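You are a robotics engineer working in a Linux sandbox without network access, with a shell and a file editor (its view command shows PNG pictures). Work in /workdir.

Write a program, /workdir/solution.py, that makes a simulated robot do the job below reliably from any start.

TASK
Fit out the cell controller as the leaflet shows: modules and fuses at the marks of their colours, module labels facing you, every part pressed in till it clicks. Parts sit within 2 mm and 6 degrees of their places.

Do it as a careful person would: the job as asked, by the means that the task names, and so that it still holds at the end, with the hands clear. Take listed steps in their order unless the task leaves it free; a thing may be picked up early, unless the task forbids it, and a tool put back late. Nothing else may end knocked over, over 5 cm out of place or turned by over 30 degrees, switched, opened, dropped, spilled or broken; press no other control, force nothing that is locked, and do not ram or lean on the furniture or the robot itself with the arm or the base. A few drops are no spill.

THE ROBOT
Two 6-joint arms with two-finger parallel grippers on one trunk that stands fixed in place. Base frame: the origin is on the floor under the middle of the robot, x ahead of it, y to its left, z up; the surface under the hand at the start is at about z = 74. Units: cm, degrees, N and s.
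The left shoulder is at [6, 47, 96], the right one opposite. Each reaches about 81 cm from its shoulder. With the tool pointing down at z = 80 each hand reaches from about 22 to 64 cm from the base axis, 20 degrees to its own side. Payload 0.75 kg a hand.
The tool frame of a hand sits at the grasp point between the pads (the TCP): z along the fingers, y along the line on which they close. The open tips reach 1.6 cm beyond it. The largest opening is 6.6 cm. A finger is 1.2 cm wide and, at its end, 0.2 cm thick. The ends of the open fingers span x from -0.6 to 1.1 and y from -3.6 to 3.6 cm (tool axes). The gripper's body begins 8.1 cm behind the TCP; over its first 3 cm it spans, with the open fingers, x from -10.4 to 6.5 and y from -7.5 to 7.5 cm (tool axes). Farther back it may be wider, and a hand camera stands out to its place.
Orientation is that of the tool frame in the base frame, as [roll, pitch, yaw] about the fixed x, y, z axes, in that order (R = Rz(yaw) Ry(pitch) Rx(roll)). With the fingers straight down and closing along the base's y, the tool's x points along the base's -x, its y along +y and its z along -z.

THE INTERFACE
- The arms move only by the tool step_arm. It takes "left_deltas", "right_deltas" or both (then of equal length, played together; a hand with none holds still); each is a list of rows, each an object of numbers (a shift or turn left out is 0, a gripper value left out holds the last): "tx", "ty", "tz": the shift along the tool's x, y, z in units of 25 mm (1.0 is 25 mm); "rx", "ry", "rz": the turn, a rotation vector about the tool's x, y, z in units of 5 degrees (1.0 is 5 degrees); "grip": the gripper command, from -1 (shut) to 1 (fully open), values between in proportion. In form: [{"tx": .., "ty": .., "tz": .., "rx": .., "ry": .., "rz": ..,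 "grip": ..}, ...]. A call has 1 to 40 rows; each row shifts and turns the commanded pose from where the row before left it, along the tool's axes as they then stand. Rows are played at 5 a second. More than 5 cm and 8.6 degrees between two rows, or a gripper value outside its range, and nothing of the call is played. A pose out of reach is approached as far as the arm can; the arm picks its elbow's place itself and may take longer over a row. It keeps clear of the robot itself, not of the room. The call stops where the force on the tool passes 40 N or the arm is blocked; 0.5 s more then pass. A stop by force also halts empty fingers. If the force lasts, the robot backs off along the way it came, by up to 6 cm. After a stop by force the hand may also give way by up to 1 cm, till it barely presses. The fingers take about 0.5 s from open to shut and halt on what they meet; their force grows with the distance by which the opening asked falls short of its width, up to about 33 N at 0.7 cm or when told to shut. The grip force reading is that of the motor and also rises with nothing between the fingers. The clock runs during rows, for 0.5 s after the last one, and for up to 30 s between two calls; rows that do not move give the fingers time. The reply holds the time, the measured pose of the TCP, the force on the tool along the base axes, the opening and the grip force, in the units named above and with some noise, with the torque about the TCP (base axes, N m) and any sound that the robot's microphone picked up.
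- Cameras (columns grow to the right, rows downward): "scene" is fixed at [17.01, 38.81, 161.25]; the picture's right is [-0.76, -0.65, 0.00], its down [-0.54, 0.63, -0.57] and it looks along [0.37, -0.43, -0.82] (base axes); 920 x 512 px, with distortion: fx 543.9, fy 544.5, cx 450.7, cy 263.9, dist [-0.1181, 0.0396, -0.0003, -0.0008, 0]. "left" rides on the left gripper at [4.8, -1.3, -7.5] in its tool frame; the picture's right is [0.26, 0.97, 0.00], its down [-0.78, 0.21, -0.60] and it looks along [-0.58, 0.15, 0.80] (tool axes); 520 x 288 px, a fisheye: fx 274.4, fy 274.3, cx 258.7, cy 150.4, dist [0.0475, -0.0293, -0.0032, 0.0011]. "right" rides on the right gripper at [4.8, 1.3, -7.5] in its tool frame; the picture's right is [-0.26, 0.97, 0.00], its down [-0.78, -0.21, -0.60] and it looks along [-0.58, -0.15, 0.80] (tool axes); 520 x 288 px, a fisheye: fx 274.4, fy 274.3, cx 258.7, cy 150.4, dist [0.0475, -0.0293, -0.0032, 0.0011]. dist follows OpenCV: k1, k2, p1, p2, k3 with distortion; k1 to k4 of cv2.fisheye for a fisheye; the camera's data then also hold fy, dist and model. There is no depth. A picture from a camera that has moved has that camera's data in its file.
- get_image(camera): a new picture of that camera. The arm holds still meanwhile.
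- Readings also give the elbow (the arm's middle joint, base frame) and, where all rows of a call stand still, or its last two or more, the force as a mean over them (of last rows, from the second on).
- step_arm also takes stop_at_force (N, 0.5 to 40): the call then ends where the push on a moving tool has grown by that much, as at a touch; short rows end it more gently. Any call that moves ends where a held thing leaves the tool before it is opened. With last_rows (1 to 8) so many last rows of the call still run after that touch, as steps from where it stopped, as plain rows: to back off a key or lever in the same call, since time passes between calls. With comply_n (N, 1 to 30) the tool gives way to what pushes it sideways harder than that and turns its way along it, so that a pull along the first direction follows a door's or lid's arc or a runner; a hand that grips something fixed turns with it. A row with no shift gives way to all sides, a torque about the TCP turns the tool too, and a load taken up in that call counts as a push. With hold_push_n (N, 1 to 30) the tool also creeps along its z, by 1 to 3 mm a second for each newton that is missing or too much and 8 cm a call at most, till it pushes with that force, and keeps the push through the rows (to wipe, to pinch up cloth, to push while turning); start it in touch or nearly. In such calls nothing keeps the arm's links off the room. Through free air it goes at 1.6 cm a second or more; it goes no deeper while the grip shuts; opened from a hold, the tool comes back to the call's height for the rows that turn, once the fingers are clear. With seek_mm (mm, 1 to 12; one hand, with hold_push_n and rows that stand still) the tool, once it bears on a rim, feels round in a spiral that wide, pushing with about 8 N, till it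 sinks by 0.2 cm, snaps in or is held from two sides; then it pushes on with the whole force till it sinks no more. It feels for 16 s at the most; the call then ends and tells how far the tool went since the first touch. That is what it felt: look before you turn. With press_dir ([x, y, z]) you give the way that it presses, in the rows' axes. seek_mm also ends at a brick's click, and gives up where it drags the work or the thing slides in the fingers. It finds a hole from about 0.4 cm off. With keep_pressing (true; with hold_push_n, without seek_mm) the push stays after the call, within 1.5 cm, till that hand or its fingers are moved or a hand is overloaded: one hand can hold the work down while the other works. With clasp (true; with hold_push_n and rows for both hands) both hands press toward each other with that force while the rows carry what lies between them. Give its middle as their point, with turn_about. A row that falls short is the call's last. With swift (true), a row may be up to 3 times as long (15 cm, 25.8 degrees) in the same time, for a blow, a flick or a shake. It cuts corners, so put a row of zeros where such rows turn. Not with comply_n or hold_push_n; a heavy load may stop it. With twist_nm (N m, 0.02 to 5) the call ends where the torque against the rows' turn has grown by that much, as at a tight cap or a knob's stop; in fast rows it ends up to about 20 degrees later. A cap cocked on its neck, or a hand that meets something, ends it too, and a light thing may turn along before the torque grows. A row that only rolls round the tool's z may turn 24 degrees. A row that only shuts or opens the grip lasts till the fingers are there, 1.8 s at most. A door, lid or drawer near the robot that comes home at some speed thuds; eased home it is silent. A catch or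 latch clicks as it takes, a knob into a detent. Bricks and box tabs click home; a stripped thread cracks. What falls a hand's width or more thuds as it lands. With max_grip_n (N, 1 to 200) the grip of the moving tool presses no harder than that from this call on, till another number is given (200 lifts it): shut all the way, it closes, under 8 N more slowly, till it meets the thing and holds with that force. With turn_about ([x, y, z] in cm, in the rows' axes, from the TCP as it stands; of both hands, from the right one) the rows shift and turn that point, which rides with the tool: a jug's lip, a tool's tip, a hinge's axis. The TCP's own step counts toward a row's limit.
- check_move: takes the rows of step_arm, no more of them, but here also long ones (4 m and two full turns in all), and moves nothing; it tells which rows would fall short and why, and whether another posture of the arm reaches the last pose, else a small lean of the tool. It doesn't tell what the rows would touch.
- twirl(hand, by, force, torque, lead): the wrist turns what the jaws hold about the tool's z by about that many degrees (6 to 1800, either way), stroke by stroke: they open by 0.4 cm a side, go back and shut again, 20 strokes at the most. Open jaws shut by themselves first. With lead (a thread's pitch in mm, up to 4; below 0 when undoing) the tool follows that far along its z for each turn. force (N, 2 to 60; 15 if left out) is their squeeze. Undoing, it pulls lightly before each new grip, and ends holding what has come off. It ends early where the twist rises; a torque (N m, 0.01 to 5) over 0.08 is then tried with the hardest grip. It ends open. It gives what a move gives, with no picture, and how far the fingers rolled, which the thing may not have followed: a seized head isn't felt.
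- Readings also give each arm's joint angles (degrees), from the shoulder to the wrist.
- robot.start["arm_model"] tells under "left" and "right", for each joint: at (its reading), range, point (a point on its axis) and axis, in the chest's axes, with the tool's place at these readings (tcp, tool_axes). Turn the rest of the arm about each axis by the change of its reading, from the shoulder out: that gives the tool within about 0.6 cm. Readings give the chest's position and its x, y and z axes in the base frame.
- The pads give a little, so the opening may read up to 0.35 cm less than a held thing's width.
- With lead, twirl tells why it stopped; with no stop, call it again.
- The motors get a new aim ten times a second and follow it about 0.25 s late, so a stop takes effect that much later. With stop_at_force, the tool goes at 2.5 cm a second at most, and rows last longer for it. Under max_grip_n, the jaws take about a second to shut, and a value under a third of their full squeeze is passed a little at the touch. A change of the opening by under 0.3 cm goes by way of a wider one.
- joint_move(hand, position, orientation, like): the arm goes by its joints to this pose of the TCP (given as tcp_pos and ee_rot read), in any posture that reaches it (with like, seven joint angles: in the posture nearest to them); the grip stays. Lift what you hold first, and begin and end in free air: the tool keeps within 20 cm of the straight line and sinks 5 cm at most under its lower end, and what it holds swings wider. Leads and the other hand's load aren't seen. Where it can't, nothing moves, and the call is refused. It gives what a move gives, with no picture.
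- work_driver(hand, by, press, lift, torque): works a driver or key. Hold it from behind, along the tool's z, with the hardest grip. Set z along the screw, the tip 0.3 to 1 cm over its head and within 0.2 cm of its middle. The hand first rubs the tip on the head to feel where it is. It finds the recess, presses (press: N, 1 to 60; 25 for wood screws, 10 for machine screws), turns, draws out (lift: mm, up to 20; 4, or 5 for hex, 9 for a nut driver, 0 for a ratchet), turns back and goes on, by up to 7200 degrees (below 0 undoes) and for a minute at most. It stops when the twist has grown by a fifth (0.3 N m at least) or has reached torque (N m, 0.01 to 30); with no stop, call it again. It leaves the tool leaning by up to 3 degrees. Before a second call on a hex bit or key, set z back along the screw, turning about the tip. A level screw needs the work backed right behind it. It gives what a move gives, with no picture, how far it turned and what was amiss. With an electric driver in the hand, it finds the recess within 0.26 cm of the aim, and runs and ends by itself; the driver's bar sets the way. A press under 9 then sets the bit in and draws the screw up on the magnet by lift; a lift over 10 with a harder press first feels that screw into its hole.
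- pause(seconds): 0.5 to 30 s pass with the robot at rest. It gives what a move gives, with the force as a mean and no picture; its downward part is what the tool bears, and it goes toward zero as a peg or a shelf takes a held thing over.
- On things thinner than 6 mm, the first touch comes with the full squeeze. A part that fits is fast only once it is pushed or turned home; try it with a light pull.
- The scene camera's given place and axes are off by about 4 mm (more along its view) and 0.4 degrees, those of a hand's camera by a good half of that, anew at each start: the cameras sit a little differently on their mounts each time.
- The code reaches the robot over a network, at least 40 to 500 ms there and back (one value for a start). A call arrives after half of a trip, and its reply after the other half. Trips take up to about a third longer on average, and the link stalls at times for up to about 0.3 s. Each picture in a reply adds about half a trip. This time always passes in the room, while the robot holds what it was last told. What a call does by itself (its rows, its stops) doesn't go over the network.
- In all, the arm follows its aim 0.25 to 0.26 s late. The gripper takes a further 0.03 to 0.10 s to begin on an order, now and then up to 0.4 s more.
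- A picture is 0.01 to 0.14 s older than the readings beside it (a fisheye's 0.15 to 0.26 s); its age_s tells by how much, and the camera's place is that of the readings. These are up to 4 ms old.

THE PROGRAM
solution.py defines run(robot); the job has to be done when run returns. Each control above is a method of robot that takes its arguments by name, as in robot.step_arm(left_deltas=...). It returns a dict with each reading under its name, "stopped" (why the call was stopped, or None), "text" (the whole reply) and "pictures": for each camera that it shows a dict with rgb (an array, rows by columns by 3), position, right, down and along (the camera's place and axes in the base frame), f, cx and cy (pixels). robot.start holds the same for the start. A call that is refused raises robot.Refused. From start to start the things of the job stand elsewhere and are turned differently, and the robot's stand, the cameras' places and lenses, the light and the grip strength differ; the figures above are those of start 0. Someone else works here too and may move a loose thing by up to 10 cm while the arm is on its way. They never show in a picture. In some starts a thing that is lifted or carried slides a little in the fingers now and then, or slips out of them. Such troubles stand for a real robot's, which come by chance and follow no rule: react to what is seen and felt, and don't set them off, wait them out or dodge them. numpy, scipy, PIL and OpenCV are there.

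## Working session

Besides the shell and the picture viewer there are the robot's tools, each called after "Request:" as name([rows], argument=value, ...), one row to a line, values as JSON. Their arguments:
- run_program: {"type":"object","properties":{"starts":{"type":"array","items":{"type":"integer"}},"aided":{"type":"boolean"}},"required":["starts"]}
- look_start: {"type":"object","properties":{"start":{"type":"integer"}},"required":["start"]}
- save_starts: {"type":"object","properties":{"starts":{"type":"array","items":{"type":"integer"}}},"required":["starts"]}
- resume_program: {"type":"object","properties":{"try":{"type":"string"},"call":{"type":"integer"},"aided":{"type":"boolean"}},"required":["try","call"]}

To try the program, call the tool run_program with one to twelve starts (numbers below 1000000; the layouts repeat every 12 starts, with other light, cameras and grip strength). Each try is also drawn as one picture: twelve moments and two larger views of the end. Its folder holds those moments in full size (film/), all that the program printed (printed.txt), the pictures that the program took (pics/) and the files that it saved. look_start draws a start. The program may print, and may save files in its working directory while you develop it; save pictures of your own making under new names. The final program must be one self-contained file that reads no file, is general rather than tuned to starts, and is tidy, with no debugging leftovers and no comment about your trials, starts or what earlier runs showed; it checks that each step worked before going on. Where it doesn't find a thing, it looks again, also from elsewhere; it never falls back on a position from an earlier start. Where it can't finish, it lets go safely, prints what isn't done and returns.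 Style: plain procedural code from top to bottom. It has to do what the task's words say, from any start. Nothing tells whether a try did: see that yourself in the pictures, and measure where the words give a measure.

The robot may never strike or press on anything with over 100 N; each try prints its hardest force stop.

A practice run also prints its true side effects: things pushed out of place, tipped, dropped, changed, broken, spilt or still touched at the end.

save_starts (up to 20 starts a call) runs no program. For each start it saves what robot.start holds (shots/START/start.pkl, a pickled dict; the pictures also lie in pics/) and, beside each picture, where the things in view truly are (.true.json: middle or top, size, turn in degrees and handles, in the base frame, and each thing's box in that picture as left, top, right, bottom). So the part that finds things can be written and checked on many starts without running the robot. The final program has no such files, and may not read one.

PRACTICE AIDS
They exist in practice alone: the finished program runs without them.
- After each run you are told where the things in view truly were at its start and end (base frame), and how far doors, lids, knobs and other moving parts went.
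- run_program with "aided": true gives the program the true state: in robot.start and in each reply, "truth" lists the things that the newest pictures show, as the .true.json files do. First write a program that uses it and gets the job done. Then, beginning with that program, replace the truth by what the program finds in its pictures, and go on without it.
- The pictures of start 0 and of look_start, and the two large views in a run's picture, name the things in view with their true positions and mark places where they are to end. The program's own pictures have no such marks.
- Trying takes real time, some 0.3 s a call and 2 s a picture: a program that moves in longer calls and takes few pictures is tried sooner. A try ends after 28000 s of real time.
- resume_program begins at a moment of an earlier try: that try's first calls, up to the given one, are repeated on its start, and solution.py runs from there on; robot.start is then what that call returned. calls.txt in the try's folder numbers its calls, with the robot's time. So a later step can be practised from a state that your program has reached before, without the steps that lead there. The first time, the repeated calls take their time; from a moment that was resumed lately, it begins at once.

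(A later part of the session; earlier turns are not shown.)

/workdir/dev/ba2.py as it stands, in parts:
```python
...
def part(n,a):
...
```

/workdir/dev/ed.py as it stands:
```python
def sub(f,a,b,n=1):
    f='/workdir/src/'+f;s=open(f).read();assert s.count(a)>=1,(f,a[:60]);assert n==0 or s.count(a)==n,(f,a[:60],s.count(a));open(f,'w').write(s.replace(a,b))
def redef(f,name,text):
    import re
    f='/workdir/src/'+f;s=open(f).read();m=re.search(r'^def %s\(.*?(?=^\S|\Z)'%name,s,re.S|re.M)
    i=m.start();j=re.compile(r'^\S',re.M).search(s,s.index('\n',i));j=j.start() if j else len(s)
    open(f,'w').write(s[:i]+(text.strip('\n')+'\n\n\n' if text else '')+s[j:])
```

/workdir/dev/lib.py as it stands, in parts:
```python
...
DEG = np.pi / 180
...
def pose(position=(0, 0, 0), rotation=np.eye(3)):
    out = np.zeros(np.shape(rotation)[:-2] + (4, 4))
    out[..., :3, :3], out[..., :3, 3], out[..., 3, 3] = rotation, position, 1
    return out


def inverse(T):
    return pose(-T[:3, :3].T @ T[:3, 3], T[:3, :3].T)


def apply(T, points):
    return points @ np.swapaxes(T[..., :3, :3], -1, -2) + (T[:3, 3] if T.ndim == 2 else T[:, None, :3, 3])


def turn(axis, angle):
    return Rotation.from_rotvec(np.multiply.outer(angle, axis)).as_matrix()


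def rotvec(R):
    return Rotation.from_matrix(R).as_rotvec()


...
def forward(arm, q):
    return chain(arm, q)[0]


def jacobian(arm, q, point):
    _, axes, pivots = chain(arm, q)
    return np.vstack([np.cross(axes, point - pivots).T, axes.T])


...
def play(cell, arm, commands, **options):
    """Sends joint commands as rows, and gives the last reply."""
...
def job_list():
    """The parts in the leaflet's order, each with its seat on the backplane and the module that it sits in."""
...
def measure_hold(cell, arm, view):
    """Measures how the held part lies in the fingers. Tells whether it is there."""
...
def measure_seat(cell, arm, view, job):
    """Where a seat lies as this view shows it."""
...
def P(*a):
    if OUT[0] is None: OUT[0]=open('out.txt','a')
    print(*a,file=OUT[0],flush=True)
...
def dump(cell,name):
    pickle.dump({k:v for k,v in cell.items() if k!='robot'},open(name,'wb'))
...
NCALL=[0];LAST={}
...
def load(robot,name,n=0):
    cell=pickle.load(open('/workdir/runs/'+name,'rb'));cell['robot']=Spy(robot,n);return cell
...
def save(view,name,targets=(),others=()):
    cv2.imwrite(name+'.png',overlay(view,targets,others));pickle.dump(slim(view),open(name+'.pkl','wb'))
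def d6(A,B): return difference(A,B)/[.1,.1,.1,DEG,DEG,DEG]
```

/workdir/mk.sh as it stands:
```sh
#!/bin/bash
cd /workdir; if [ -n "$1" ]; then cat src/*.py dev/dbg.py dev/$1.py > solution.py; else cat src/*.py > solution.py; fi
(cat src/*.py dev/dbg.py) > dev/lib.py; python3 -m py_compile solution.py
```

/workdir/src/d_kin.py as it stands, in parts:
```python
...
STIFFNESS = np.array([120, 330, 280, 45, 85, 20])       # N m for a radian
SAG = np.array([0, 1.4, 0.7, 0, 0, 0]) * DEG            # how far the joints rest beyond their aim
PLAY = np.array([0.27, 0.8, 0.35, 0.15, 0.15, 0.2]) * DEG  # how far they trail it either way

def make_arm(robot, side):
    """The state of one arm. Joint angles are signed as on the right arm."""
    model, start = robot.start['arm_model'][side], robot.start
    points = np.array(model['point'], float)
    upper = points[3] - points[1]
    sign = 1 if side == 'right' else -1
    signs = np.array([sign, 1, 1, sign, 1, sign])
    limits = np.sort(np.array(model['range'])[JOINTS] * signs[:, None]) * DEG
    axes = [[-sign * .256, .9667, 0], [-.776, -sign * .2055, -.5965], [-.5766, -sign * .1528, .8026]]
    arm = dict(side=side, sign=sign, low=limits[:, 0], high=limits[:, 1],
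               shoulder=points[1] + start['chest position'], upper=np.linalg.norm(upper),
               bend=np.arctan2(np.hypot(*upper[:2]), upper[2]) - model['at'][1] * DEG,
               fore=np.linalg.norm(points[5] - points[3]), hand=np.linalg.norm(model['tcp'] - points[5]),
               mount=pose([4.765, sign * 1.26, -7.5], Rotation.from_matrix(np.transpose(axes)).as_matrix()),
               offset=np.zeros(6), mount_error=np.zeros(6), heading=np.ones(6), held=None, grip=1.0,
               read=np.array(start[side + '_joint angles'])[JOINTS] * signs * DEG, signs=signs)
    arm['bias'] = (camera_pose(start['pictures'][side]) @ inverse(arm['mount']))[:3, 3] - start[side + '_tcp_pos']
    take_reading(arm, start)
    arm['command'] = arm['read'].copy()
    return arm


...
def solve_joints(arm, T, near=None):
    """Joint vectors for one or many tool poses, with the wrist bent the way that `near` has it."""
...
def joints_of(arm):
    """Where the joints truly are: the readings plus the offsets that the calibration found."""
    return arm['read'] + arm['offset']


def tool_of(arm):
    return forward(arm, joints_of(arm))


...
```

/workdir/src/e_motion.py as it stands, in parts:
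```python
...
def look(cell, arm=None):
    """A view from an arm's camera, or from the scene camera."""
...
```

View /workdir/runs/011_start4/film.png

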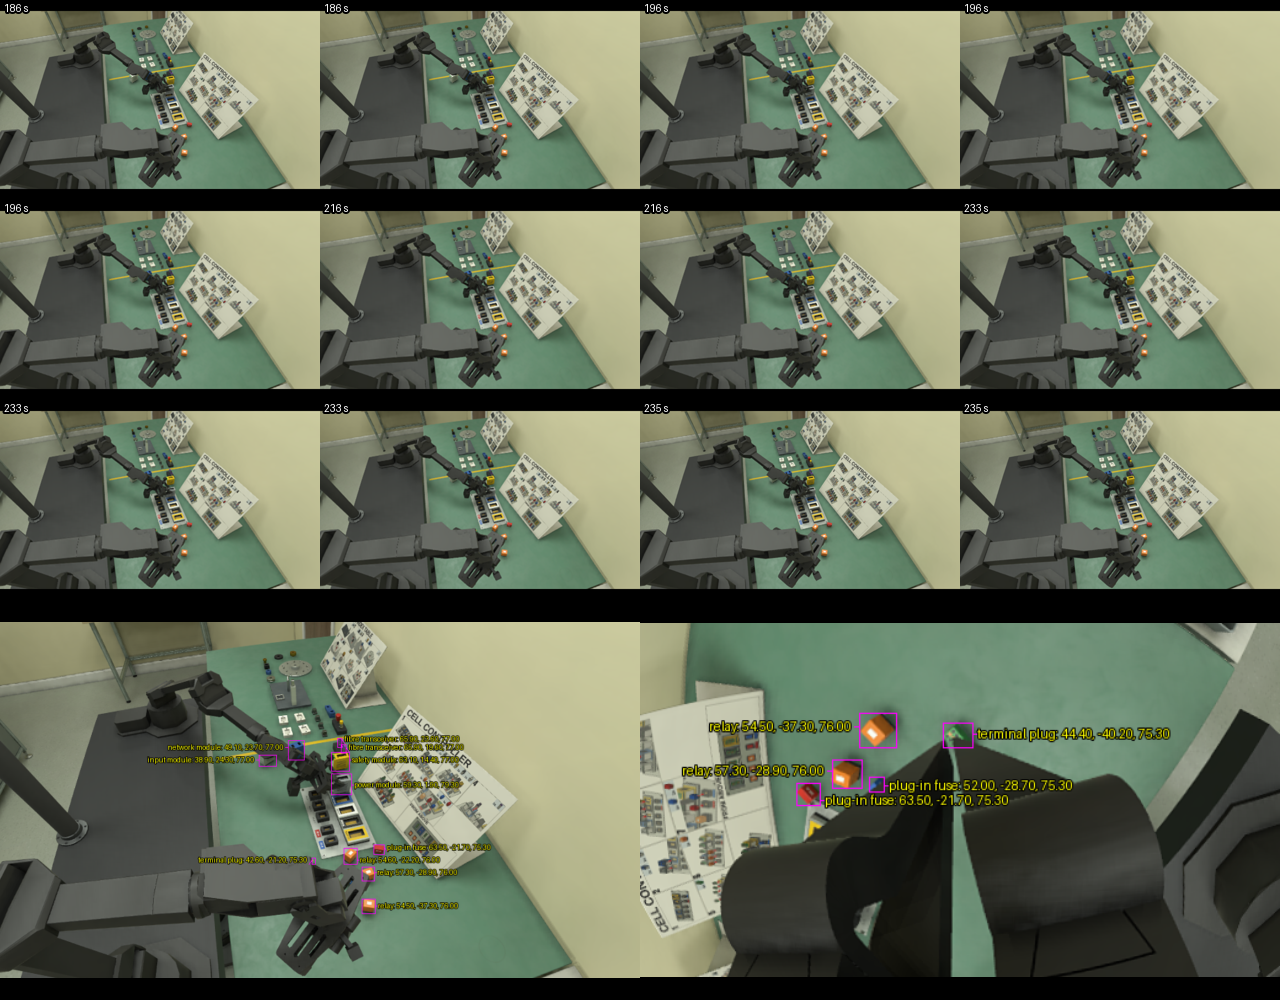

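```bash
cd /workdir && cat > dev/exp4.py <<'E'
def run(robot):
    cell=load(robot,'009_start4/cell80.pkl',80);arm=cell['arms'][0];L=[];rng=np.random.default_rng(1)
    q0=arm['command']+[0,-.02,0,0,0,0]
    def go(tag,qs):
        r=play(cell,arm,qs);L.append((tag,arm['command'].copy(),arm['read'].copy(),r['left_wrist_force'],r['left_ft_torque'],r['time_s'],r.get('left_mean force')))
    go('start',[q0]*3)
    for i in range(4): go('still',[q0]*(1 if i<2 else 6))
    for j in range(6):
        q=q0.copy();st=[.1,.25,.15,.2,.2,.2][j]*DEG
        for s in [1]*7+[-1]*9+[1]*2: q=q.copy();q[j]+=s*st;go(f'j{j}',[q])
    for i in range(30):
        q=q0+rng.uniform(-1,1,6)*DEG*[.4,1,.6,1,1,1];go('rnd',np.linspace(arm['command'],q,3)[1:])
        if i%2: go('still',[q]*3)
    pickle.dump((L,arm),open('L.pkl','wb'))
E
./mk.sh exp4
```

```text
(no output)
```

Request:
resume_program(try="009_start4", call=80)

```text
start 4: the program ran to its end; ended at 384 s after 158 calls; force stops 0; side effects: ct power is still touched; picture: runs/012_start4/film.png
truly, at the start (base frame, cm): power module middle [42.1, 14.3, 77.0], turned -82.0 degrees; terminal plug middle [42.6, -21.2, 75.3], turned -81.0 degrees; network module middle [49.1, 23.7, 77.0], turned -74.0 degrees; input module middle [38.9, 24.3, 77.0], turned -60.0 degrees; terminal plug middle [46.9, -26.8, 75.3], turned -73.0 degrees; drive module middle [50.7, 14.0, 77.0], turned -79.0 degrees; terminal plug middle [45.3, -32.5, 75.3], turned -110.0 degrees; safety module middle [63.1, 14.4, 77.0], turned -90.0 degrees; terminal plug middle [44.4, -40.2, 75.3], turned -117.0 degrees; fibre transceiver middle [65.9, 23.6, 77.0], turned -90.0 degrees; fibre transceiver middle [65.9, 19.6, 77.0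], turned -90.0 degrees; relay middle [54.6, -22.2, 76.0], turned -57.0 degrees; relay middle [57.3, -28.9, 76.0], turned -87.0 degrees; relay middle [54.5, -37.3, 76.0], turned -114.0 degrees; plug-in fuse middle [63.5, -21.7, 75.3], turned -117.0 degrees; plug-in fuse middle [52.0, -28.7, 75.3], turned -113.0 degrees
truly, at the end (base frame, cm): power module middle [58.9, 3.9, 80.3], turned -89.0 degrees; terminal plug middle [42.6, -21.2, 75.3], turned -81.0 degrees; network module middle [49.1, 23.7, 77.0], turned -74.0 degrees; input module middle [38.9, 24.3, 77.0], turned -60.0 degrees; terminal plug middle [46.9, -26.8, 75.3], turned -73.0 degrees; drive module middle [50.7, 14.0, 77.0], turned -79.0 degrees; terminal plug middle [45.3, -32.5, 75.3], turned -110.0 degrees; safety module middle [63.1, 14.4, 77.0], turned -90.0 degrees; terminal plug middle [44.4, -40.2, 75.3], turned -117.0 degrees; fibre transceiver middle [65.9, 23.6, 77.0], turned -90.0 degrees; fibre transceiver middle [65.9, 19.6, 77.0], turned -90.0 degrees; relay middle [54.6, -22.2, 76.0], turned -57.0 degrees; relay middle [57.3, -28.9, 76.0], turned -87.0 degrees; relay middle [54.5, -37.3, 76.0], turned -114.0 degrees; plug-in fuse middle [63.5, -21.7, 75.3], turned -117.0 degrees; plug-in fuse middle [52.0, -28.7, 75.3], turned -113.0 degrees
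```

```bash
cd /workdir/dev && cat > z.py <<'E'
from lib import *
L,arm=pickle.load(open('../runs/012_start4/L.pkl','rb'))
c0,q0=L[0][1],L[0][2]
for i,(tag,c,q,f,t,ts,mf) in enumerate(L):
    J=jacobian(arm,q,forward(arm,q)[:3,3]);tau=J[:3].T@np.array(f)/100+J[3:].T@np.array(t)
    if i<5 or tag in('j0','j1','j3') or i>len(L)-14: print(tag,(q-q0)/DEG,(c-q)/DEG,tau)
E
python3 z.py
```

```text
start [0. 0. 0. 0. 0. 0.] [ 0.45 -1.91 -0.97 -0.05  0.01  0.36] [-0.91  0.62 -0.81 -0.01 -1.2   0.04]
still [ 0.01 -0.03  0.05  0.01 -0.01 -0.01] [ 0.44 -1.88 -1.02 -0.05  0.03  0.36] [-0.4   0.74  0.21 -0.11 -0.24  0.03]
still [ 0.03 -0.05  0.01 -0.03  0.    0.06] [ 0.42 -1.86 -0.98 -0.02  0.01  0.3 ] [ 0.12  1.21  0.63 -0.12  0.01  0.04]
still [ 0.04 -0.14  0.1  -0.04 -0.03  0.01] [ 0.41 -1.77 -1.08 -0.    0.04  0.35] [-0.09  1.12  0.6  -0.17  0.01  0.02]
still [ 0.05 -0.18  0.11 -0.07 -0.01  0.05] [ 0.4  -1.73 -1.08  0.03  0.02  0.3 ] [-0.22  0.77  0.32 -0.12 -0.12  0.03]
j0 [ 0.08 -0.11 -0.05 -0.15  0.    0.1 ] [ 0.47 -1.8  -0.92  0.1   0.01  0.25] [-0.18  1.55  1.28 -0.35  0.49 -0.04]
j0 [ 0.23 -0.17  0.08 -0.02 -0.2   0.02] [ 0.42 -1.74 -1.06 -0.02  0.21  0.34] [-0.17  1.1   0.35 -0.15 -0.17 -0.03]
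j0 [ 0.26 -0.15 -0.6  -0.44  0.57  0.45] [ 0.49 -1.76 -0.38  0.39 -0.55 -0.09] [ 0.72  0.8   1.19 -0.14  0.87 -0.04]
j0 [ 0.32 -0.16 -0.73 -0.52  0.7   0.55] [ 0.53 -1.75 -0.24  0.47 -0.68 -0.19] [ 0.4   1.14  1.53 -0.29  0.96 -0.01]
j0 [ 0.51 -0.17 -0.67 -0.42  0.47  0.52] [ 0.44 -1.74 -0.31  0.37 -0.46 -0.16] [ 0.16  0.23  0.57 -0.08  0.46  0.  ]
j0 [ 0.54 -0.17 -0.7  -0.45  0.47  0.58] [ 0.51 -1.74 -0.28  0.41 -0.46 -0.23] [ 0.24  0.56  0.27 -0.07  0.03 -0.03]
j0 [ 0.64 -0.23 -0.59 -0.42  0.44  0.52] [ 0.52 -1.68 -0.39  0.37 -0.43 -0.17] [ 0.22  0.39  0.53 -0.09  0.32  0.01]
j0 [ 0.65 -0.23 -0.6  -0.4   0.51  0.46] [ 0.4  -1.68 -0.37  0.36 -0.5  -0.11] [ 0.31  0.5   0.56 -0.09  0.31  0.01]
j0 [ 0.64 -0.2  -0.67 -0.38  0.64  0.46] [ 0.31 -1.71 -0.3   0.34 -0.63 -0.1 ] [ 0.75  1.61  1.09 -0.15  0.44  0.  ]
j0 [ 0.64 -0.18 -0.72 -0.4   0.66  0.5 ] [ 0.21 -1.73 -0.26  0.36 -0.64 -0.14] [-0.08  0.75  0.26 -0.11 -0.12  0.01]
j0 [ 0.67 -0.28 -0.72 -0.39  0.56  0.49] [ 0.09 -1.63 -0.25  0.34 -0.54 -0.13] [ 0.32  1.31  1.77 -0.38  1.12 -0.04]
j0 [ 0.66 -0.19 -0.55 -0.32  0.18  0.51] [-0.01 -1.72 -0.42  0.28 -0.17 -0.16] [-0.41  0.21 -0.74  0.05 -0.89  0.01]
j0 [ 0.68 -0.24 -0.41 -0.26  0.13  0.51] [-0.13 -1.67 -0.56  0.22 -0.12 -0.15] [-0.62 -0.2  -0.94  0.11 -0.9   0.06]
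j0 [ 0.66 -0.31 -0.26 -0.17  0.18  0.39] [-0.21 -1.6  -0.71  0.12 -0.17 -0.03] [-0.08  1.03  0.69 -0.17  0.11  0.04]
j0 [ 0.64 -0.34 -0.2  -0.1   0.26  0.32] [-0.29 -1.57 -0.77  0.06 -0.25  0.04] [ 1.3   1.04  1.11 -0.03  0.72  0.02]
j0 [ 0.6  -0.14 -0.67 -0.34  0.61  0.59] [-0.35 -1.77 -0.31  0.3  -0.6  -0.23] [ 0.37  1.45  1.6  -0.23  0.89  0.09]
j0 [ 0.58 -0.26 -0.39 -0.18  0.32  0.46] [-0.23 -1.65 -0.58  0.14 -0.31 -0.1 ] [ 0.06  0.73  0.39 -0.06  0.03  0.04]
j0 [ 0.57 -0.25 -0.44 -0.2   0.35  0.48] [-0.12 -1.66 -0.53  0.16 -0.34 -0.13] [-0.25  0.53  0.64 -0.14  0.35  0.04]
j1 [ 0.57 -0.15 -0.66 -0.22  0.23  0.36] [-0.12 -1.51 -0.31  0.18 -0.22 -0.  ] [-0.44 -0.11 -0.39 -0.01 -0.36  0.01]
j1 [ 0.54 -0.19 -0.46  0.21 -0.13 -0.24] [-0.09 -1.23 -0.51 -0.25  0.15  0.6 ] [-0.66 -0.29 -0.61  0.   -0.51 -0.01]
j1 [ 0.55 -0.22 -0.11 -0.15 -0.31  0.39] [-0.1  -0.94 -0.86  0.11  0.32 -0.03] [-0.77  0.18 -0.28 -0.05 -0.44  0.04]
j1 [ 0.49 -0.09  0.26  0.22 -0.53 -0.17] [-0.04 -0.82 -1.23 -0.27  0.54  0.52] [ 0.16  0.08 -0.3   0.07 -0.27  0.03]
j1 [ 0.53  0.24  0.1  -0.25  0.01  0.14] [-0.08 -0.9  -1.08  0.2   0.01  0.21] [ 0.4   0.88  1.34 -0.21  0.9   0.01]
j1 [ 0.56  0.31  0.3  -0.01 -0.37 -0.  ] [-0.1  -0.72 -1.28 -0.04  0.38  0.36] [ 0.31 -0.11  0.26  0.    0.31  0.02]
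j1 [ 0.53  0.63  0.33  0.24 -0.19 -0.16] [-0.08 -0.79 -1.3  -0.28  0.2   0.52] [ 1.24 -0.24  0.56  0.09  0.86  0.  ]
j1 [ 0.52  0.64  0.34  0.29 -0.1  -0.21] [-0.07 -1.05 -1.31 -0.34  0.11  0.57] [ 0.39  0.95  1.62 -0.23  1.14  0.04]
j1 [ 0.52  0.61  0.07  0.04 -0.04 -0.03] [-0.07 -1.27 -1.04 -0.09  0.05  0.38] [-0.54  0.31 -0.   -0.14 -0.2  -0.04]
j1 [ 0.51  0.6   0.15  0.18 -0.18 -0.09] [-0.06 -1.51 -1.12 -0.23  0.19  0.45] [ 0.05  0.66  0.51 -0.1   0.18  0.01]
j1 [ 0.49  0.62  0.1  -0.04  0.02 -0.16] [-0.04 -1.78 -1.07 -0.01 -0.    0.52] [-0.03  0.42  0.25 -0.02  0.03  0.04]
j1 [ 0.5   0.64 -0.1  -0.51  0.29  0.19] [-0.05 -2.05 -0.87  0.46 -0.28  0.17] [ 0.37  1.83  1.54 -0.32  0.62 -0.03]
j1 [ 0.5   0.64 -0.12 -0.04 -0.23  0.1 ] [-0.05 -2.3  -0.85 -0.    0.24  0.26] [-0.95  0.57 -0.97  0.   -1.34  0.04]
j1 [ 0.51  0.63 -0.15 -0.16 -0.09  0.21] [-0.06 -2.54 -0.82  0.12  0.1   0.15] [-0.36  1.52  0.08 -0.13 -0.73 -0.01]
j1 [ 0.51  0.53 -0.46 -0.61  0.4   0.58] [-0.06 -2.69 -0.52  0.56 -0.39 -0.22] [ 0.12  1.93  1.33 -0.37  0.36 -0.06]
j1 [ 0.5   0.42 -0.54 -0.34  0.14  0.5 ] [-0.05 -2.83 -0.43  0.29 -0.12 -0.14] [ 0.63  1.35  0.78 -0.12  0.18 -0.01]
j1 [ 0.49  0.52 -1.   -0.31  0.34  0.66] [-0.04 -2.68  0.03  0.26 -0.33 -0.31] [-0.92  1.24  0.08 -0.21 -0.63  0.04]
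j1 [ 0.51  0.38 -0.53 -0.25  0.05  0.04] [-0.05 -2.29 -0.44  0.21 -0.04  0.32] [-0.28  1.53  0.42 -0.24 -0.39 -0.02]
j3 [ 0.46  0.02 -0.34  0.13 -0.02 -0.16] [-0.01 -1.93 -0.64  0.02  0.03  0.51] [-0.29  0.81 -0.45 -0.04 -0.8  -0.07]
j3 [ 0.46  0.05 -0.38 -0.01  0.04  0.23] [-0.01 -1.96 -0.59  0.36 -0.03  0.13] [-0.03  1.17  0.65 -0.23  0.05 -0.05]
j3 [ 0.49 -0.03 -0.26 -0.03 -0.11  0.24] [-0.04 -1.88 -0.71  0.58  0.12  0.12] [ 0.26  0.73  0.44 -0.08  0.07 -0.01]
j3 [ 0.45  0.02 -0.22  0.66  0.03  0.2 ] [ 0.01 -1.93 -0.75  0.1  -0.02  0.16] [ 0.24  0.89 -0.5   0.08 -0.83 -0.01]
j3 [ 0.46 -0.02  0.04  0.69 -0.05  0.21] [-0.01 -1.89 -1.01  0.26  0.06  0.15] [ 0.74  1.26  0.66 -0.09  0.11 -0.03]
j3 [ 0.45 -0.02 -0.01  0.66 -0.01  0.25] [-0.   -1.89 -0.96  0.5   0.02  0.1 ] [-0.2   0.97  0.21 -0.14 -0.28 -0.02]
j3 [ 0.47 -0.07  0.09  0.86  0.04  0.18] [-0.02 -1.84 -1.06  0.5  -0.03  0.18] [ 0.04  1.1   0.62 -0.21  0.04 -0.04]
j3 [ 0.47 -0.06 -0.    0.81  0.09  0.25] [-0.02 -1.85 -0.97  0.34 -0.08  0.1 ] [ 0.09  1.12  0.62 -0.17  0.03  0.01]
j3 [ 0.45 -0.09  0.07  1.11  0.04  0.08] [ 0.   -1.82 -1.04 -0.16 -0.03  0.28] [ 0.02  1.4   0.2  -0.09 -0.48  0.04]
j3 [ 0.48 -0.1   0.02  0.65  0.07  0.23] [-0.03 -1.81 -1.    0.1  -0.06  0.12] [-0.49  0.96  0.2  -0.15 -0.35  0.01]
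j3 [ 0.45 -0.07 -0.04  0.71  0.28  0.12] [ 0.   -1.84 -0.94 -0.15 -0.26  0.24] [ 0.91  0.87  0.9  -0.03  0.56  0.01]
j3 [ 0.45 -0.21  0.03  0.49  0.25  0.03] [-0.   -1.7  -1.   -0.13 -0.24  0.33] [-0.02  1.44  1.71 -0.41  0.95 -0.02]
j3 [ 0.45 -0.16 -0.17  0.17  0.45  0.17] [ 0.   -1.75 -0.8  -0.01 -0.44  0.18] [ 0.56  1.25  1.31 -0.2   0.74 -0.  ]
j3 [ 0.47 -0.18 -0.15 -0.35  0.21  0.45] [-0.02 -1.73 -0.82  0.31 -0.2  -0.1 ] [ 1.    1.26  1.3  -0.13  0.8   0.01]
j3 [ 0.49 -0.21 -0.14 -0.54  0.12  0.53] [-0.04 -1.7  -0.83  0.3  -0.11 -0.18] [ 0.74  1.02  1.17 -0.17  0.74 -0.05]
j3 [ 0.45 -0.15 -0.46 -0.83  0.32  0.48] [-0.   -1.76 -0.51  0.39 -0.31 -0.12] [ 0.62  0.7   0.73 -0.07  0.47 -0.01]
j3 [ 0.46 -0.14 -0.5  -0.85  0.33  0.51] [-0.01 -1.77 -0.47  0.61 -0.32 -0.16] [ 0.44  1.03  0.53 -0.05  0.07  0.01]
j3 [ 0.44 -0.18 -0.4  -0.68  0.27  0.36] [ 0.01 -1.74 -0.57  0.63 -0.26  0.  ] [-0.15  0.75  0.37 -0.14 -0.03 -0.01]
still [ 0.44 -0.34  0.21 -0.37 -0.31  0.05] [-0.3  -2.17 -1.45 -0.05 -0.05  0.46] [-0.4   1.64  0.65 -0.33 -0.21 -0.05]
rnd [ 0.41 -0.37  0.35  0.52 -0.06  0.3 ] [ 0.42 -1.   -0.98 -0.04  0.26  0.89] [ 0.22  0.03 -0.16 -0.04 -0.16 -0.06]
rnd [ 0.46 -0.39 -0.29 -0.58 -0.34 -0.13] [ 0.14 -1.52 -1.19  0.51 -0.22 -0.25] [ 0.06  1.3   1.28 -0.27  0.58  0.01]
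still [ 0.48 -0.39 -0.35 -0.67 -0.4  -0.02] [ 0.13 -1.52 -1.13  0.6  -0.16 -0.36] [-0.22  0.35  0.26 -0.09  0.07  0.02]
rnd [ 0.45 -0.4  -0.28  0.11  0.4  -0.22] [ 0.01 -0.94 -0.94  0.39 -0.34 -0.12] [ 0.53  0.2   0.74 -0.12  0.68 -0.03]
rnd [ 0.47 -0.47 -0.35  0.15 -0.5   0.82] [ 0.36 -1.64 -0.87  0.5  -0.24  0.01] [ 0.37  1.58  1.08 -0.24  0.37 -0.03]
still [ 0.47 -0.32 -0.66  0.22 -0.3   0.93] [ 0.35 -1.78 -0.56  0.43 -0.44 -0.1 ] [ 0.02  1.76  1.42 -0.43  0.54 -0.07]
rnd [ 0.49 -0.38 -0.6   0.33 -0.04  1.08] [-0.29 -1.74 -0.7   0.31 -0.17  0.23] [ 0.66  0.95  0.44 -0.14  0.04 -0.09]
rnd [ 0.49 -0.46 -0.46 -0.35 -0.13  1.2 ] [ 0.07 -1.07 -0.49 -0.08 -0.07  0.04] [-0.35 -0.24 -0.34  0.07 -0.25  0.02]
still [ 0.49 -0.46 -0.37 -0.29 -0.19  1.12] [ 0.07 -1.06 -0.58 -0.13 -0.01  0.12] [-0.33  0.32 -0.11 -0.02 -0.27  0.02]
rnd [ 0.48 -0.08  0.04 -0.6   0.33  0.26] [-0.27 -0.85 -0.7   0.27 -0.03 -0.14] [ 0.37 -0.07  0.6  -0.04  0.64 -0.01]
rnd [ 0.45 -0.05 -0.02 -0.11  0.91 -0.49] [-0.09 -1.85 -1.53  0.06  0.05  0.42] [ 0.41  1.62  1.22 -0.25  0.43  0.02]
still [ 0.44 -0.15  0.08  0.01  0.85 -0.65] [-0.09 -1.75 -1.63 -0.07  0.1   0.57] [-0.26  1.21  0.83 -0.23  0.17  0.03]
```

```bash
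cd /workdir/dev && cat > z.py <<'E'
from lib import *
L,arm=pickle.load(open('../runs/012_start4/L.pkl','rb'))
C=np.array([l[1] for l in L]);Q=np.array([l[2] for l in L]);E=(Q-C)/DEG;tags=[l[0] for l in L]
m=E.mean(0);print('mean',m,'sd',E.std(0));print(np.corrcoef(E.T))
J=jacobian(arm,Q[0],forward(arm,Q[0])[:3,3]);print(np.linalg.inv(J)[:,:3]*.1/DEG)
A=J[3:,[0,1]];W=(E-m)[:,3:]@J[3:,3:].T
x=np.linalg.lstsq(A,-W.T,rcond=None)[0].T;res=W+x@A.T
print('res sd',res.std(0),'x sd',x.std(0))
for j in (2,4,5):
  for i in range(len(L)):
    if tags[i]==f'j{j}': print(tags[i],(C[i]-C[0])/DEG,(E-m)[i],x[i],L[i][5]-L[i-1][5])
E
python3 z.py
```

```text
mean [-0.04  1.78  0.65 -0.16  0.13 -0.1 ] sd [0.19 0.41 0.38 0.26 0.28 0.3 ]
[[ 1.    0.04  0.06  0.04 -0.11  0.01]
 [ 0.04  1.   -0.18 -0.12  0.12  0.04]
 [ 0.06 -0.18  1.    0.52 -0.64 -0.53]
 [ 0.04 -0.12  0.52  1.   -0.55 -0.65]
 [-0.11  0.12 -0.64 -0.55  1.    0.52]
 [ 0.01  0.04 -0.53 -0.65  0.52  1.  ]]
[[ 0.08  0.06 -0.  ]
 [ 0.2  -0.23 -0.1 ]
 [-0.4   0.47 -0.  ]
 [-0.15  0.13 -0.06]
 [ 0.09 -0.21  0.07]
 [ 0.26 -0.17  0.1 ]]
res sd [0.11 0.13 0.  ] x sd [0.2  0.31]
j2 [0.   0.   0.15 0.   0.   0.  ] [ 0.1   0.45 -0.29 -0.18 -0.1  -0.21] [-0.13  0.18] 1.0999999999999943
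j2 [0.  0.  0.3 0.  0.  0. ] [ 0.08  0.46 -0.09 -0.17 -0.2  -0.21] [-0.06  0.26] 1.0999999999999943
j2 [0.   0.   0.45 0.   0.   0.  ] [ 0.11  0.51  0.2   0.02 -0.46 -0.15] [0.22 0.4 ] 1.4000000000000057
j2 [0.  0.  0.6 0.  0.  0. ] [ 0.06  0.53  0.48  0.6  -0.39 -0.81] [-0.12  0.7 ] 1.0999999999999943
j2 [0.   0.   0.75 0.   0.   0.  ] [ 0.07  0.44  0.53  0.64 -0.54 -0.81] [-0.01  0.82] 1.0999999999999943
j2 [0.  0.  0.9 0.  0.  0. ] [ 0.07  0.38  0.4   0.39 -0.02 -0.55] [-0.26  0.31] 1.3000000000000114
j2 [0.   0.   1.05 0.   0.   0.  ] [ 0.06  0.4   0.34  0.58 -0.51 -0.47] [0.19 0.61] 1.0999999999999943
j2 [0.  0.  0.9 0.  0.  0. ] [ 0.08  0.28  0.73  0.62 -0.71 -0.54] [0.29 0.79] 1.1999999999999886
j2 [0.   0.   0.75 0.   0.   0.  ] [ 0.06  0.3   0.5   0.34 -0.24 -0.46] [-0.06  0.42] 1.1000000000000227
j2 [0.  0.  0.6 0.  0.  0. ] [ 0.08  0.17  0.66  0.1  -0.21 -0.16] [0.06 0.23] 1.0999999999999943
j2 [0.   0.   0.45 0.   0.   0.  ] [ 0.06  0.25  0.57  0.04  0.02 -0.04] [-0.03  0.01] 1.1999999999999886
j2 [0.  0.  0.3 0.  0.  0. ] [0.1  0.21 0.19 0.12 0.12 0.1 ] [ 0.02 -0.14] 1.0999999999999943
j2 [0.   0.   0.15 0.   0.   0.  ] [ 0.08  0.22 -0.14  0.1   0.42  0.14] [-0.16 -0.37] 1.200000000000017
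j2 [0. 0. 0. 0. 0. 0.] [ 0.06  0.14  0.17  0.25 -0.06 -0.02] [0.11 0.05] 1.0999999999999943
j2 [ 0.    0.   -0.15  0.    0.    0.  ] [ 0.07  0.11  0.28  0.19 -0.05 -0.01] [0.09 0.04] 1.1999999999999886
j2 [ 0.   0.  -0.3  0.   0.   0. ] [0.06 0.25 0.1  0.1  0.16 0.08] [-0.02 -0.15] 1.1000000000000227
j2 [ 0.    0.   -0.15  0.    0.    0.  ] [0.08 0.16 0.06 0.07 0.04 0.1 ] [ 0.07 -0.08] 1.099999999999966
j2 [0. 0. 0. 0. 0. 0.] [ 0.06  0.16 -0.1   0.29 -0.12 -0.33] [-0.06  0.26] 1.2000000000000455
j4 [0.  0.  0.  0.  0.2 0. ] [ 0.03 -0.06 -0.08 -0.48 -0.06  0.11] [-0.02 -0.02] 1.099999999999966
j4 [0.  0.  0.  0.  0.4 0. ] [ 0.05  0.02 -0.31 -0.64  0.37  0.31] [-0.23 -0.43] 1.2000000000000455
j4 [0.  0.  0.  0.  0.6 0. ] [ 0.06  0.01 -0.36 -0.67  0.2   0.36] [-0.09 -0.34] 1.099999999999966
j4 [0.  0.  0.  0.  0.8 0. ] [ 0.06 -0.12  0.08 -0.19 -0.47  0.18] [0.39 0.24] 1.1999999999999886
j4 [0. 0. 0. 0. 1. 0.] [ 0.04 -0.04 -0.07  0.03  0.33  0.19] [-0.08 -0.33] 1.1000000000000227
j4 [0.  0.  0.  0.  1.2 0. ] [ 0.04 -0.1  -0.24  0.08  0.08  0.15] [ 0.08 -0.14] 1.1999999999999886
j4 [0.  0.  0.  0.  1.4 0. ] [ 0.03 -0.04 -0.36  0.16 -0.13  0.05] [0.17 0.07] 1.1999999999999886
j4 [0.  0.  0.  0.  1.2 0. ] [ 0.05 -0.05 -0.34 -0.21  0.15  0.09] [-0.1  -0.15] 1.3000000000000114
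j4 [0. 0. 0. 0. 1. 0.] [ 0.03  0.01 -0.34 -0.16  0.36  0.08] [-0.24 -0.29] 1.1000000000000227
j4 [0.  0.  0.  0.  0.8 0. ] [ 0.02 -0.1  -0.18 -0.02  0.42  0.02] [-0.28 -0.31] 1.1999999999999886
j4 [0.  0.  0.  0.  0.6 0. ] [ 0.05 -0.02 -0.81 -0.44  0.81  0.61] [-0.25 -0.89] 1.1000000000000227
j4 [0.  0.  0.  0.  0.4 0. ] [ 0.06 -0.09 -0.59 -0.31 -0.01  0.6 ] [ 0.33 -0.31] 1.099999999999966
j4 [0.  0.  0.  0.  0.2 0. ] [ 0.04  0.01 -0.75 -0.31  0.36  0.62] [ 0.1  -0.58] 1.1999999999999886
j4 [0. 0. 0. 0. 0. 0.] [ 0.02 -0.04 -0.58  0.02  0.42  0.33] [-0.05 -0.47] 1.2000000000000455
j4 [ 0.   0.   0.   0.  -0.2  0. ] [-0.   -0.07 -0.02  0.02 -0.2   0.24] [0.31 0.01] 1.1999999999999886
j4 [ 0.   0.   0.   0.  -0.4  0. ] [-0.   -0.11  0.07  0.05 -0.04  0.19] [ 0.17 -0.07] 1.099999999999966
j4 [ 0.   0.   0.   0.  -0.2  0. ] [ 0.03 -0.19  0.19  0.03 -0.38  0.2 ] [0.41 0.16] 1.2000000000000455
j4 [0. 0. 0. 0. 0. 0.] [ 0.05 -0.08 -0.09 -0.12  0.1   0.27] [ 0.08 -0.21] 1.099999999999966
j5 [0.  0.  0.  0.  0.  0.2] [ 0.03 -0.06 -0.13 -0.01  0.08 -0.08] [-0.11 -0.01] 1.1000000000000227
j5 [0.  0.  0.  0.  0.  0.4] [ 0.05 -0.09 -0.1  -0.05 -0.03 -0.24] [-0.16  0.15] 1.1999999999999886
j5 [0.  0.  0.  0.  0.  0.6] [ 0.06 -0.15  0.01 -0.05 -0.15 -0.39] [-0.19  0.32] 1.1000000000000227
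j5 [0.  0.  0.  0.  0.  0.8] [ 0.02 -0.02 -0.23  0.06  0.05 -0.56] [-0.41  0.27] 1.1999999999999886
j5 [0. 0. 0. 0. 0. 1.] [ 0.03 -0.03 -0.21  0.06  0.03 -0.55] [-0.39  0.28] 1.099999999999966
j5 [0.  0.  0.  0.  0.  1.2] [ 0.02 -0.02 -0.24  0.2   0.07 -0.7 ] [-0.48  0.32] 1.1000000000000227
j5 [0.  0.  0.  0.  0.  1.4] [-0.   -0.03 -0.22  0.08  0.11 -0.35] [-0.29  0.11] 1.3000000000000114
j5 [0.  0.  0.  0.  0.  1.2] [ 0.02 -0.08 -0.04  0.18 -0.26 -0.13] [0.14 0.25] 1.099999999999966
j5 [0. 0. 0. 0. 0. 1.] [ 0.03 -0.1   0.01  0.2  -0.29  0.05] [0.29 0.18] 1.1000000000000227
j5 [0.  0.  0.  0.  0.  0.8] [ 0.03 -0.09  0.01  0.2  -0.29  0.24] [0.43 0.08] 1.1000000000000227
j5 [0.  0.  0.  0.  0.  0.6] [ 0.03 -0.15  0.1   0.19 -0.09  0.22] [ 0.27 -0.06] 1.1999999999999886
j5 [0.  0.  0.  0.  0.  0.4] [ 0.03 -0.18  0.1   0.16 -0.09  0.39] [ 0.38 -0.15] 1.099999999999966
j5 [0.  0.  0.  0.  0.  0.2] [ 0.03 -0.13 -0.01  0.12 -0.03  0.44] [ 0.36 -0.21] 1.2000000000000455
j5 [0. 0. 0. 0. 0. 0.] [ 0.01 -0.07 -0.12  0.13  0.09  0.09] [ 0.04 -0.11] 1.099999999999966
j5 [ 0.   0.   0.   0.   0.  -0.2] [ 0.01 -0.12 -0.01  0.21  0.13  0.2 ] [ 0.11 -0.2 ] 1.1999999999999886
j5 [ 0.   0.   0.   0.   0.  -0.4] [ 0.01 -0.12 -0.03  0.15  0.03  0.38] [ 0.29 -0.22] 1.2000000000000455
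j5 [ 0.   0.   0.   0.   0.  -0.2] [ 0.02 -0.13  0.02  0.17  0.    0.15] [ 0.16 -0.08] 1.1999999999999886
j5 [0. 0. 0. 0. 0. 0.] [ 0.01 -0.15  0.06  0.18 -0.01 -0.07] [0.01 0.04] 1.099999999999966
```

```bash
cd /workdir/dev && python3 - <<'E'
from ed import *
redef('e_motion.py','glide','''
def glide(cell, arm, path, pace=3.5, push=None, learn=True, **options):
    """Follows joint waypoints, at `pace` cm a row at the most, starting and ending gently.

    Each joint is aimed beyond its place by the lead that it needs against gravity and friction.
    These leads are learnt as the arm goes. `push` is added to the aim of the last waypoint.
    """
    path = np.vstack([joints_of(arm), path])
    commands = [arm['command']]
    for before, after in zip(path, path[1:]):
        arm['heading'] = np.where(abs(after - before) > 0.05 * DEG, np.sign(after - before), arm['heading'])
        lead = arm['play'] * arm['heading'] - arm['sag'] - arm['offset']
        commands += list(np.linspace(before, after, 2 + int(abs(after - before).max() / (3 * DEG))) + lead)
    poses = forward(arm, np.array(commands))
    shift = np.linalg.norm(np.diff(poses[:, :3, 3], axis=0), axis=1)
    swing = np.linalg.norm(rotvec(poses[1:, :3, :3] @ np.swapaxes(poses[:-1, :3, :3], 1, 2)), axis=1)
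    joint = abs(np.diff(commands, axis=0)).max(1)
    way = np.r_[0, np.cumsum(np.max([shift / pace, np.maximum(swing, 0.8 * joint) / min(8 * DEG, 4 * DEG * pace)], 0))]
    count = int(way[-1]) + (4 if pace > 1 else 2)
    speed = np.minimum(np.minimum(np.arange(1, count + 1), np.arange(count, 0, -1)) / (3 if pace > 1 else 1), 1)
    stations = np.cumsum(speed) / speed.sum() * way[-1]
    commands = np.array([np.interp(stations, way, column) for column in np.transpose(commands)]).T
    reply = play(cell, arm, commands, **options)
    if reply['stopped'] and 'left the' not in reply['stopped']:
        raise RuntimeError('the %s arm was stopped: %s' % (arm['side'], reply['stopped']))
    if learn and not reply['stopped']:
        miss = np.clip(joints_of(arm) - path[-1], -1.5 * DEG, 1.5 * DEG)
        arm['sag'] = arm['sag'] + LEARNING * miss
    return reply
''')
sub('d_kin.py',"SAG = np.array([0, 1.4, 0.7, 0, 0, 0]) * DEG ","LEARNING = np.array([0.6, 0.7, 0.35, 0.35, 0.35, 0.35])\nSAG = np.array([0, 1.5, 0.65, 0, 0, 0]) * DEG ")
sub('d_kin.py',"[0.27, 0.8, 0.35, 0.15, 0.15, 0.2]","[0.35, 0.9, 0.25, 0.15, 0.15, 0.25]")
sub('d_kin.py',"heading=np.ones(6), held=None,","heading=np.ones(6), sag=SAG, play=PLAY, held=None,")
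E
cat > exp4.py <<'E'
def entry_path(arm, seat, kind, rim, lean, way, inside, beyond, sink):
    foot=np.array([*FEET[kind],0.]);corner=way*foot/2
    tilt=np.array([-way[1]*lean[1],way[0]*lean[0],0]);wall=apply(seat,corner+way*0.05+rim*Z)
    def at(share,offset,depth):
        T=pose(wall+seat[:3,:3]@(way*offset)-depth*Z,seat[:3,:3]@turn(tilt,share))@pose(-corner)
        return T@inverse(arm['held']['in_hand'])
    return at
FEET=dict(power=(4.4,2.2))
def run(robot):
    cell=load(robot,'009_start4/cell80.pkl',80);arm=cell['arms'][0];part=arm['held'];job=job_list()[0];s=cell['seat'];arm.update(sag=SAG,play=PLAY)
    way=np.array([-1,1.,0]);corner=way*[2.2,1.1,0];lean=np.array([4,6])*DEG
    def st(n):
        T=tool_of(arm)@part['in_hand'];P(NCALL[0],n,'corner',(apply(T,corner)-apply(s,corner+way*.05+.8*Z))*10,'rot',d6(T,s)[3:],arm['force'],(arm['command']-arm['read'])/DEG)
    def go(*T,**k): glide(cell,arm,solve_joints(arm,np.array(T),joints_of(arm)),**k)
    for trial in range(4):
        at=entry_path(arm,s,'power',.8,lean,way,0,0,0)
        go(at(1,-.25,-1.6),pace=1.5);st('over')
        go(at(1,-.25,-1.0),pace=.8);st('over')
        v=look(cell,arm);old=part['in_hand'];f=measure_hold(cell,arm,v);P('hold',f['share'],f['count'],d6(part['in_hand'],old))
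        s2,f=measure_seat(cell,arm,v,job);P('seat',f['share'],f['count'],d6(s2,s));s=s2
        at=entry_path(arm,s,'power',.8,lean,way,0,0,0)
        go(at(1,-.25,-.5),pace=.8);st('near')
        go(at(1,-.25,.45),pace=.3,learn=False);st('touch')
        go(at(.6,.25,.5),pace=.2,learn=False);st('slide')
        go(at(0,.2,.6),pace=.2,learn=False);st('upright')
        go(at(0,0,.8),pace=.2,learn=False);st('down')
        if trial==3: break
        go(at(0,-.05,-1.2),pace=.8,learn=False);st('up')
    dump(cell,f'cell{NCALL[0]}.pkl');q0=arm['command'].copy()
    for F in (5,10,15,20,25):
        J=jacobian(arm,joints_of(arm),(tool_of(arm)@part['in_hand'])[:3,3])
        play(cell,arm,np.linspace(arm['command'],q0+J[:3].T@(-F*Z)/100/STIFFNESS,4)[1:]);st(F)
    save(look(cell,arm),'end')
E
cd ..; ./mk.sh exp4
```

```text
(no output)
```

Request:
resume_program(try="009_start4", call=80)

```text
start 4: the program ran to its end; ended at 276 s after 41 calls; force stops 0; side effects: ct power is still touched; picture: runs/013_start4/film.png
truly, at the start (base frame, cm): power module middle [42.1, 14.3, 77.0], turned -82.0 degrees; terminal plug middle [42.6, -21.2, 75.3], turned -81.0 degrees; network module middle [49.1, 23.7, 77.0], turned -74.0 degrees; input module middle [38.9, 24.3, 77.0], turned -60.0 degrees; terminal plug middle [46.9, -26.8, 75.3], turned -73.0 degrees; drive module middle [50.7, 14.0, 77.0], turned -79.0 degrees; terminal plug middle [45.3, -32.5, 75.3], turned -110.0 degrees; safety module middle [63.1, 14.4, 77.0], turned -90.0 degrees; terminal plug middle [44.4, -40.2, 75.3], turned -117.0 degrees; fibre transceiver middle [65.9, 23.6, 77.0], turned -90.0 degrees; fibre transceiver middle [65.9, 19.6, 77.0], turned -90.0 degrees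; relay middle [54.6, -22.2, 76.0], turned -57.0 degrees; relay middle [57.3, -28.9, 76.0], turned -87.0 degrees; relay middle [54.5, -37.3, 76.0], turned -114.0 degrees; plug-in fuse middle [63.5, -21.7, 75.3], turned -117.0 degrees; plug-in fuse middle [52.0, -28.7, 75.3], turned -113.0 degrees
truly, at the end (base frame, cm): power module middle [58.9, 3.2, 78.4], turned -89.0 degrees; terminal plug middle [42.6, -21.2, 75.3], turned -81.0 degrees; network module middle [49.1, 23.7, 77.0], turned -74.0 degrees; input module middle [38.9, 24.3, 77.0], turned -60.0 degrees; terminal plug middle [46.9, -26.8, 75.3], turned -73.0 degrees; drive module middle [50.7, 14.0, 77.0], turned -79.0 degrees; terminal plug middle [45.3, -32.5, 75.3], turned -110.0 degrees; safety module middle [63.1, 14.4, 77.0], turned -90.0 degrees; terminal plug middle [44.4, -40.2, 75.3], turned -117.0 degrees; fibre transceiver middle [65.9, 23.6, 77.0], turned -90.0 degrees; fibre transceiver middle [65.9, 19.6, 77.0], turned -90.0 degrees; relay middle [54.6, -22.2, 76.0], turned -57.0 degrees; relay middle [57.3, -28.9, 76.0], turned -87.0 degrees; relay middle [54.5, -37.3, 76.0], turned -114.0 degrees; plug-in fuse middle [63.5, -21.7, 75.3], turned -117.0 degrees; plug-in fuse middle [52.0, -28.7, 75.3], turned -113.0 degrees
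```

```bash
cd /workdir/runs/013_start4 && cat out.txt | cut -c1-900
```

```text
81 over corner [ 2.84 -3.12 13.77] rot [-6.11 -3.76  0.15] [ 5.1 -6.2 -3.3] [ 0.3  -2.84  0.17  0.65 -0.22 -0.55]
82 over corner [ 1.11 -0.98  6.3 ] rot [-5.88 -3.46  0.47] [-3.7  3.5  1.6] [ 0.28 -1.18 -0.12  0.95 -0.49 -0.53]
hold 0.6749226006191951 218 [ 0.03  0.03  0.16 -0.02  0.13 -0.01]
seat 0.8934169278996865 285 [-0.46  0.26  0.28  0.04 -0.07  0.01]
84 near corner [ 3.11 -3.52  4.99] rot [-6.21 -4.04 -0.04] [ 1.8 -1.9  0.1] [-0.43 -1.23  0.07  0.62 -0.14 -0.43]
85 touch corner [ 2.39 -4.46  0.08] rot [-6.33 -4.16 -0.3 ] [-2.1  2.3  3.4] [-0.36 -0.67 -0.29  0.68  0.01 -0.6 ]
86 slide corner [-1.88  1.09 -0.83] rot [-4.04 -3.07  0.1 ] [-1.4  1.3  0.7] [-0.29 -0.72 -1.01 -0.67  0.22  1.22]
87 upright corner [-2.25  1.27 -2.67] rot [-0.08 -0.33 -0.14] [-2.8  5.3  1.2] [-0.3  -0.69 -1.08 -0.14  0.2   0.4 ]
88 down corner [-0.83  0.58 -5.8 ] rot [ 0.26 -0.32  0.12] [-5.4  4.1  2.8] [ 0.46 -0.8  -1.1  -0.36 -0.17  0.59]
89 up corner [-0.25 -0.32 12.69] rot [-0.16 -0.1   0.07] [ 1.1 -2.4 -3.5] [ 0.33 -2.61 -1.26 -0.04  0.31  0.64]
90 over corner [ 2.53 -3.49 18.68] rot [-6.22 -4.34  0.06] [ 5.4 -5.6 -3.3] [ 0.39 -2.72 -0.26  0.15 -0.23  0.1 ]
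91 over corner [ 3.76 -3.59 14.63] rot [-6.3  -4.76 -0.11] [ 1.1 -0.4  1. ] [ 0.42 -0.54 -1.03 -0.65 -0.01  0.71]
hold 0.5981308411214953 192 [-0.63 -0.68 -1.01  0.57 -1.24  0.61]
seat 0.8699186991869918 214 [ 0.13 -0.15 -0.03  0.01 -0.1   0.  ]
93 near corner [ 1.48 -1.68  3.88] rot [-5.65 -3.58 -0.17] [ 1.5 -1.6  1.3] [ 0.36 -0.68 -0.28  0.76 -0.22 -0.83]
94 touch corner [ 4.28 -3.39  0.12] rot [-6.18 -4.28 -0.26] [-2.   1.2  4.8] [ 0.28 -0.32 -0.68  0.35 -0.   -0.61]
95 slide corner [0.65 0.02 0.52] rot [-4.23 -3.27 -0.12] [-0.1  0.6  0.4] [-0.35 -0.42 -0.6  -0.89  0.44  1.07]
96 upright corner [1.14 1.4  1.17] rot [-0.16 -0.95 -0.35] [-3.8  5.   4.7] [-0.38  0.01 -1.16 -0.98  0.5   0.63]
97 down corner [1.82 0.36 1.02] rot [ 0.17 -0.93 -0.38] [-4.1  4.   6.6] [-0.28  0.45 -1.7  -1.08  0.3   0.55]
98 up corner [ 1.67 -0.17 12.59] rot [-0.51 -0.23  0.07] [ 4.2 -6.4 -4. ] [ 0.22 -2.15 -1.41 -0.4   0.77  1.04]
99 over corner [ 2.7  -1.46 14.66] rot [-5.79 -3.91  0.08] [ 4.4 -5.5 -3.6] [ 0.32 -2.63 -0.18  0.4  -0.3  -0.42]
100 over corner [ 2.76 -1.45 10.04] rot [-6.02 -4.06  0.07] [0.5 0.  0.4] [-0.43 -0.65 -0.54  0.09 -0.13 -0.  ]
hold 0.6037735849056604 192 [ 0.13 -0.61 -0.13  0.41 -0.02  0.63]
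seat 0.8560311284046692 220 [-0.16 -0.26 -0.3  -0.01  0.04 -0.  ]
102 near corner [ 1.62 -1.83  1.04] rot [-5.79 -3.88  0.1 ] [-0.7  1.4  1.1] [ 0.35 -1.05 -0.37  0.04 -0.24  0.12]
103 touch corner [ 4.4  -5.07  1.22] rot [-6.61 -4.64 -0.18] [ 0.6 -0.9  0.5] [ 0.35 -0.53 -0.85 -0.45  0.1   0.52]
104 slide corner [ 0.82 -0.64  0.96] rot [-4.47 -3.43 -0.23] [-0.7 -0.2  3.8] [-0.39 -0.58 -0.89 -1.38  0.7   1.67]
105 upright corner [-0.07 -0.4   2.36] rot [-0.64 -1.03 -0.37] [-2.9  6.7  4.8] [-0.3   0.06 -1.67 -1.26  0.79  1.38]
106 down corner [ 1.85 -1.28  2.23] rot [-0.63 -1.02 -0.08] [-5.3  4.4  6. ] [ 0.37  0.38 -1.93 -1.24  0.56  1.51]
107 up corner [-0.02  2.01 10.  ] rot [0.11 0.05 0.21] [-0.1 -0.2 -3.2] [ 0.24 -2.51 -1.71 -0.56  0.33  1.07]
108 over corner [ 2.87 -4.07 17.54] rot [-6.32 -4.15 -0.11] [ 5.5 -5.5 -2.7] [ 0.35 -2.67 -0.27  0.12 -0.01  0.06]
109 over corner [ 1.25 -0.63  7.52] rot [-5.94 -3.79 -0.05] [-2.3  2.7  0.4] [ 0.26 -0.7  -1.13 -0.15  0.23  0.42]
hold 0.678082191780822 198 [-0.31 -0.2  -0.49  0.24 -0.65  0.07]
seat 0.8608058608058609 235 [ 0.07  0.07  0.45  0.    0.02 -0.01]
111 near corner [ 3.78 -2.69  8.05] rot [-6.41 -4.32  0.02] [0.8 0.  0.4] [-0.5  -0.39 -1.39 -0.39  0.27  0.68]
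112 touch corner [ 3.8  -3.48 -0.01] rot [-6.21 -4.38 -0.15] [-3.3  4.5  4.6] [-0.48 -0.12 -1.25 -0.35  0.19  0.37]
113 slide corner [-0.07  0.05  0.45] rot [-4.23 -3.   -0.02] [-1.   0.1  3.5] [-0.48 -0.23 -0.93 -0.78  0.56  1.24]
114 upright corner [-2.57  1.72 -5.32] rot [-0.04 -0.18 -0.29] [-2.8  4.1  3. ] [-0.41 -0.16 -1.85 -0.87  0.8   1.2 ]
115 down corner [-1.85  1.33 -5.84] rot [ 0.47  0.26 -0.  ] [-8.6  6.6  5.6] [ 0.32 -0.04 -1.59 -0.08 -0.07  0.26]
  # 116 step_arm heard: snap
116 5 corner [-0.9   1.03 -6.58] rot [ 0.48  0.06 -0.3 ] [-2.   1.6  7.8] [ 0.28  0.44 -1.24 -1.11  0.39  0.33]
117 10 corner [-0.71  0.65 -6.95] rot [ 0.54  0.16 -0.23] [-3.9  4.1 12.1] [ 0.29  0.75 -0.33 -1.48  0.2  -0.05]
118 15 corner [-0.7   0.64 -7.03] rot [ 0.53  0.26 -0.23] [-4.8  4.  17.1] [ 0.26  1.3   0.17 -1.98  0.25 -0.26]
119 20 corner [-1.14  0.1  -6.95] rot [0.33 0.36 0.05] [-4.4  5.  19.4] [ 0.31  1.82  0.76 -2.47  0.15 -0.13]
120 25 corner [-1.3  -0.13 -7.07] rot [0.06 0.55 0.05] [-3.3  4.1 23. ] [ 0.23  2.5   1.03 -2.87  0.47 -0.17]
```

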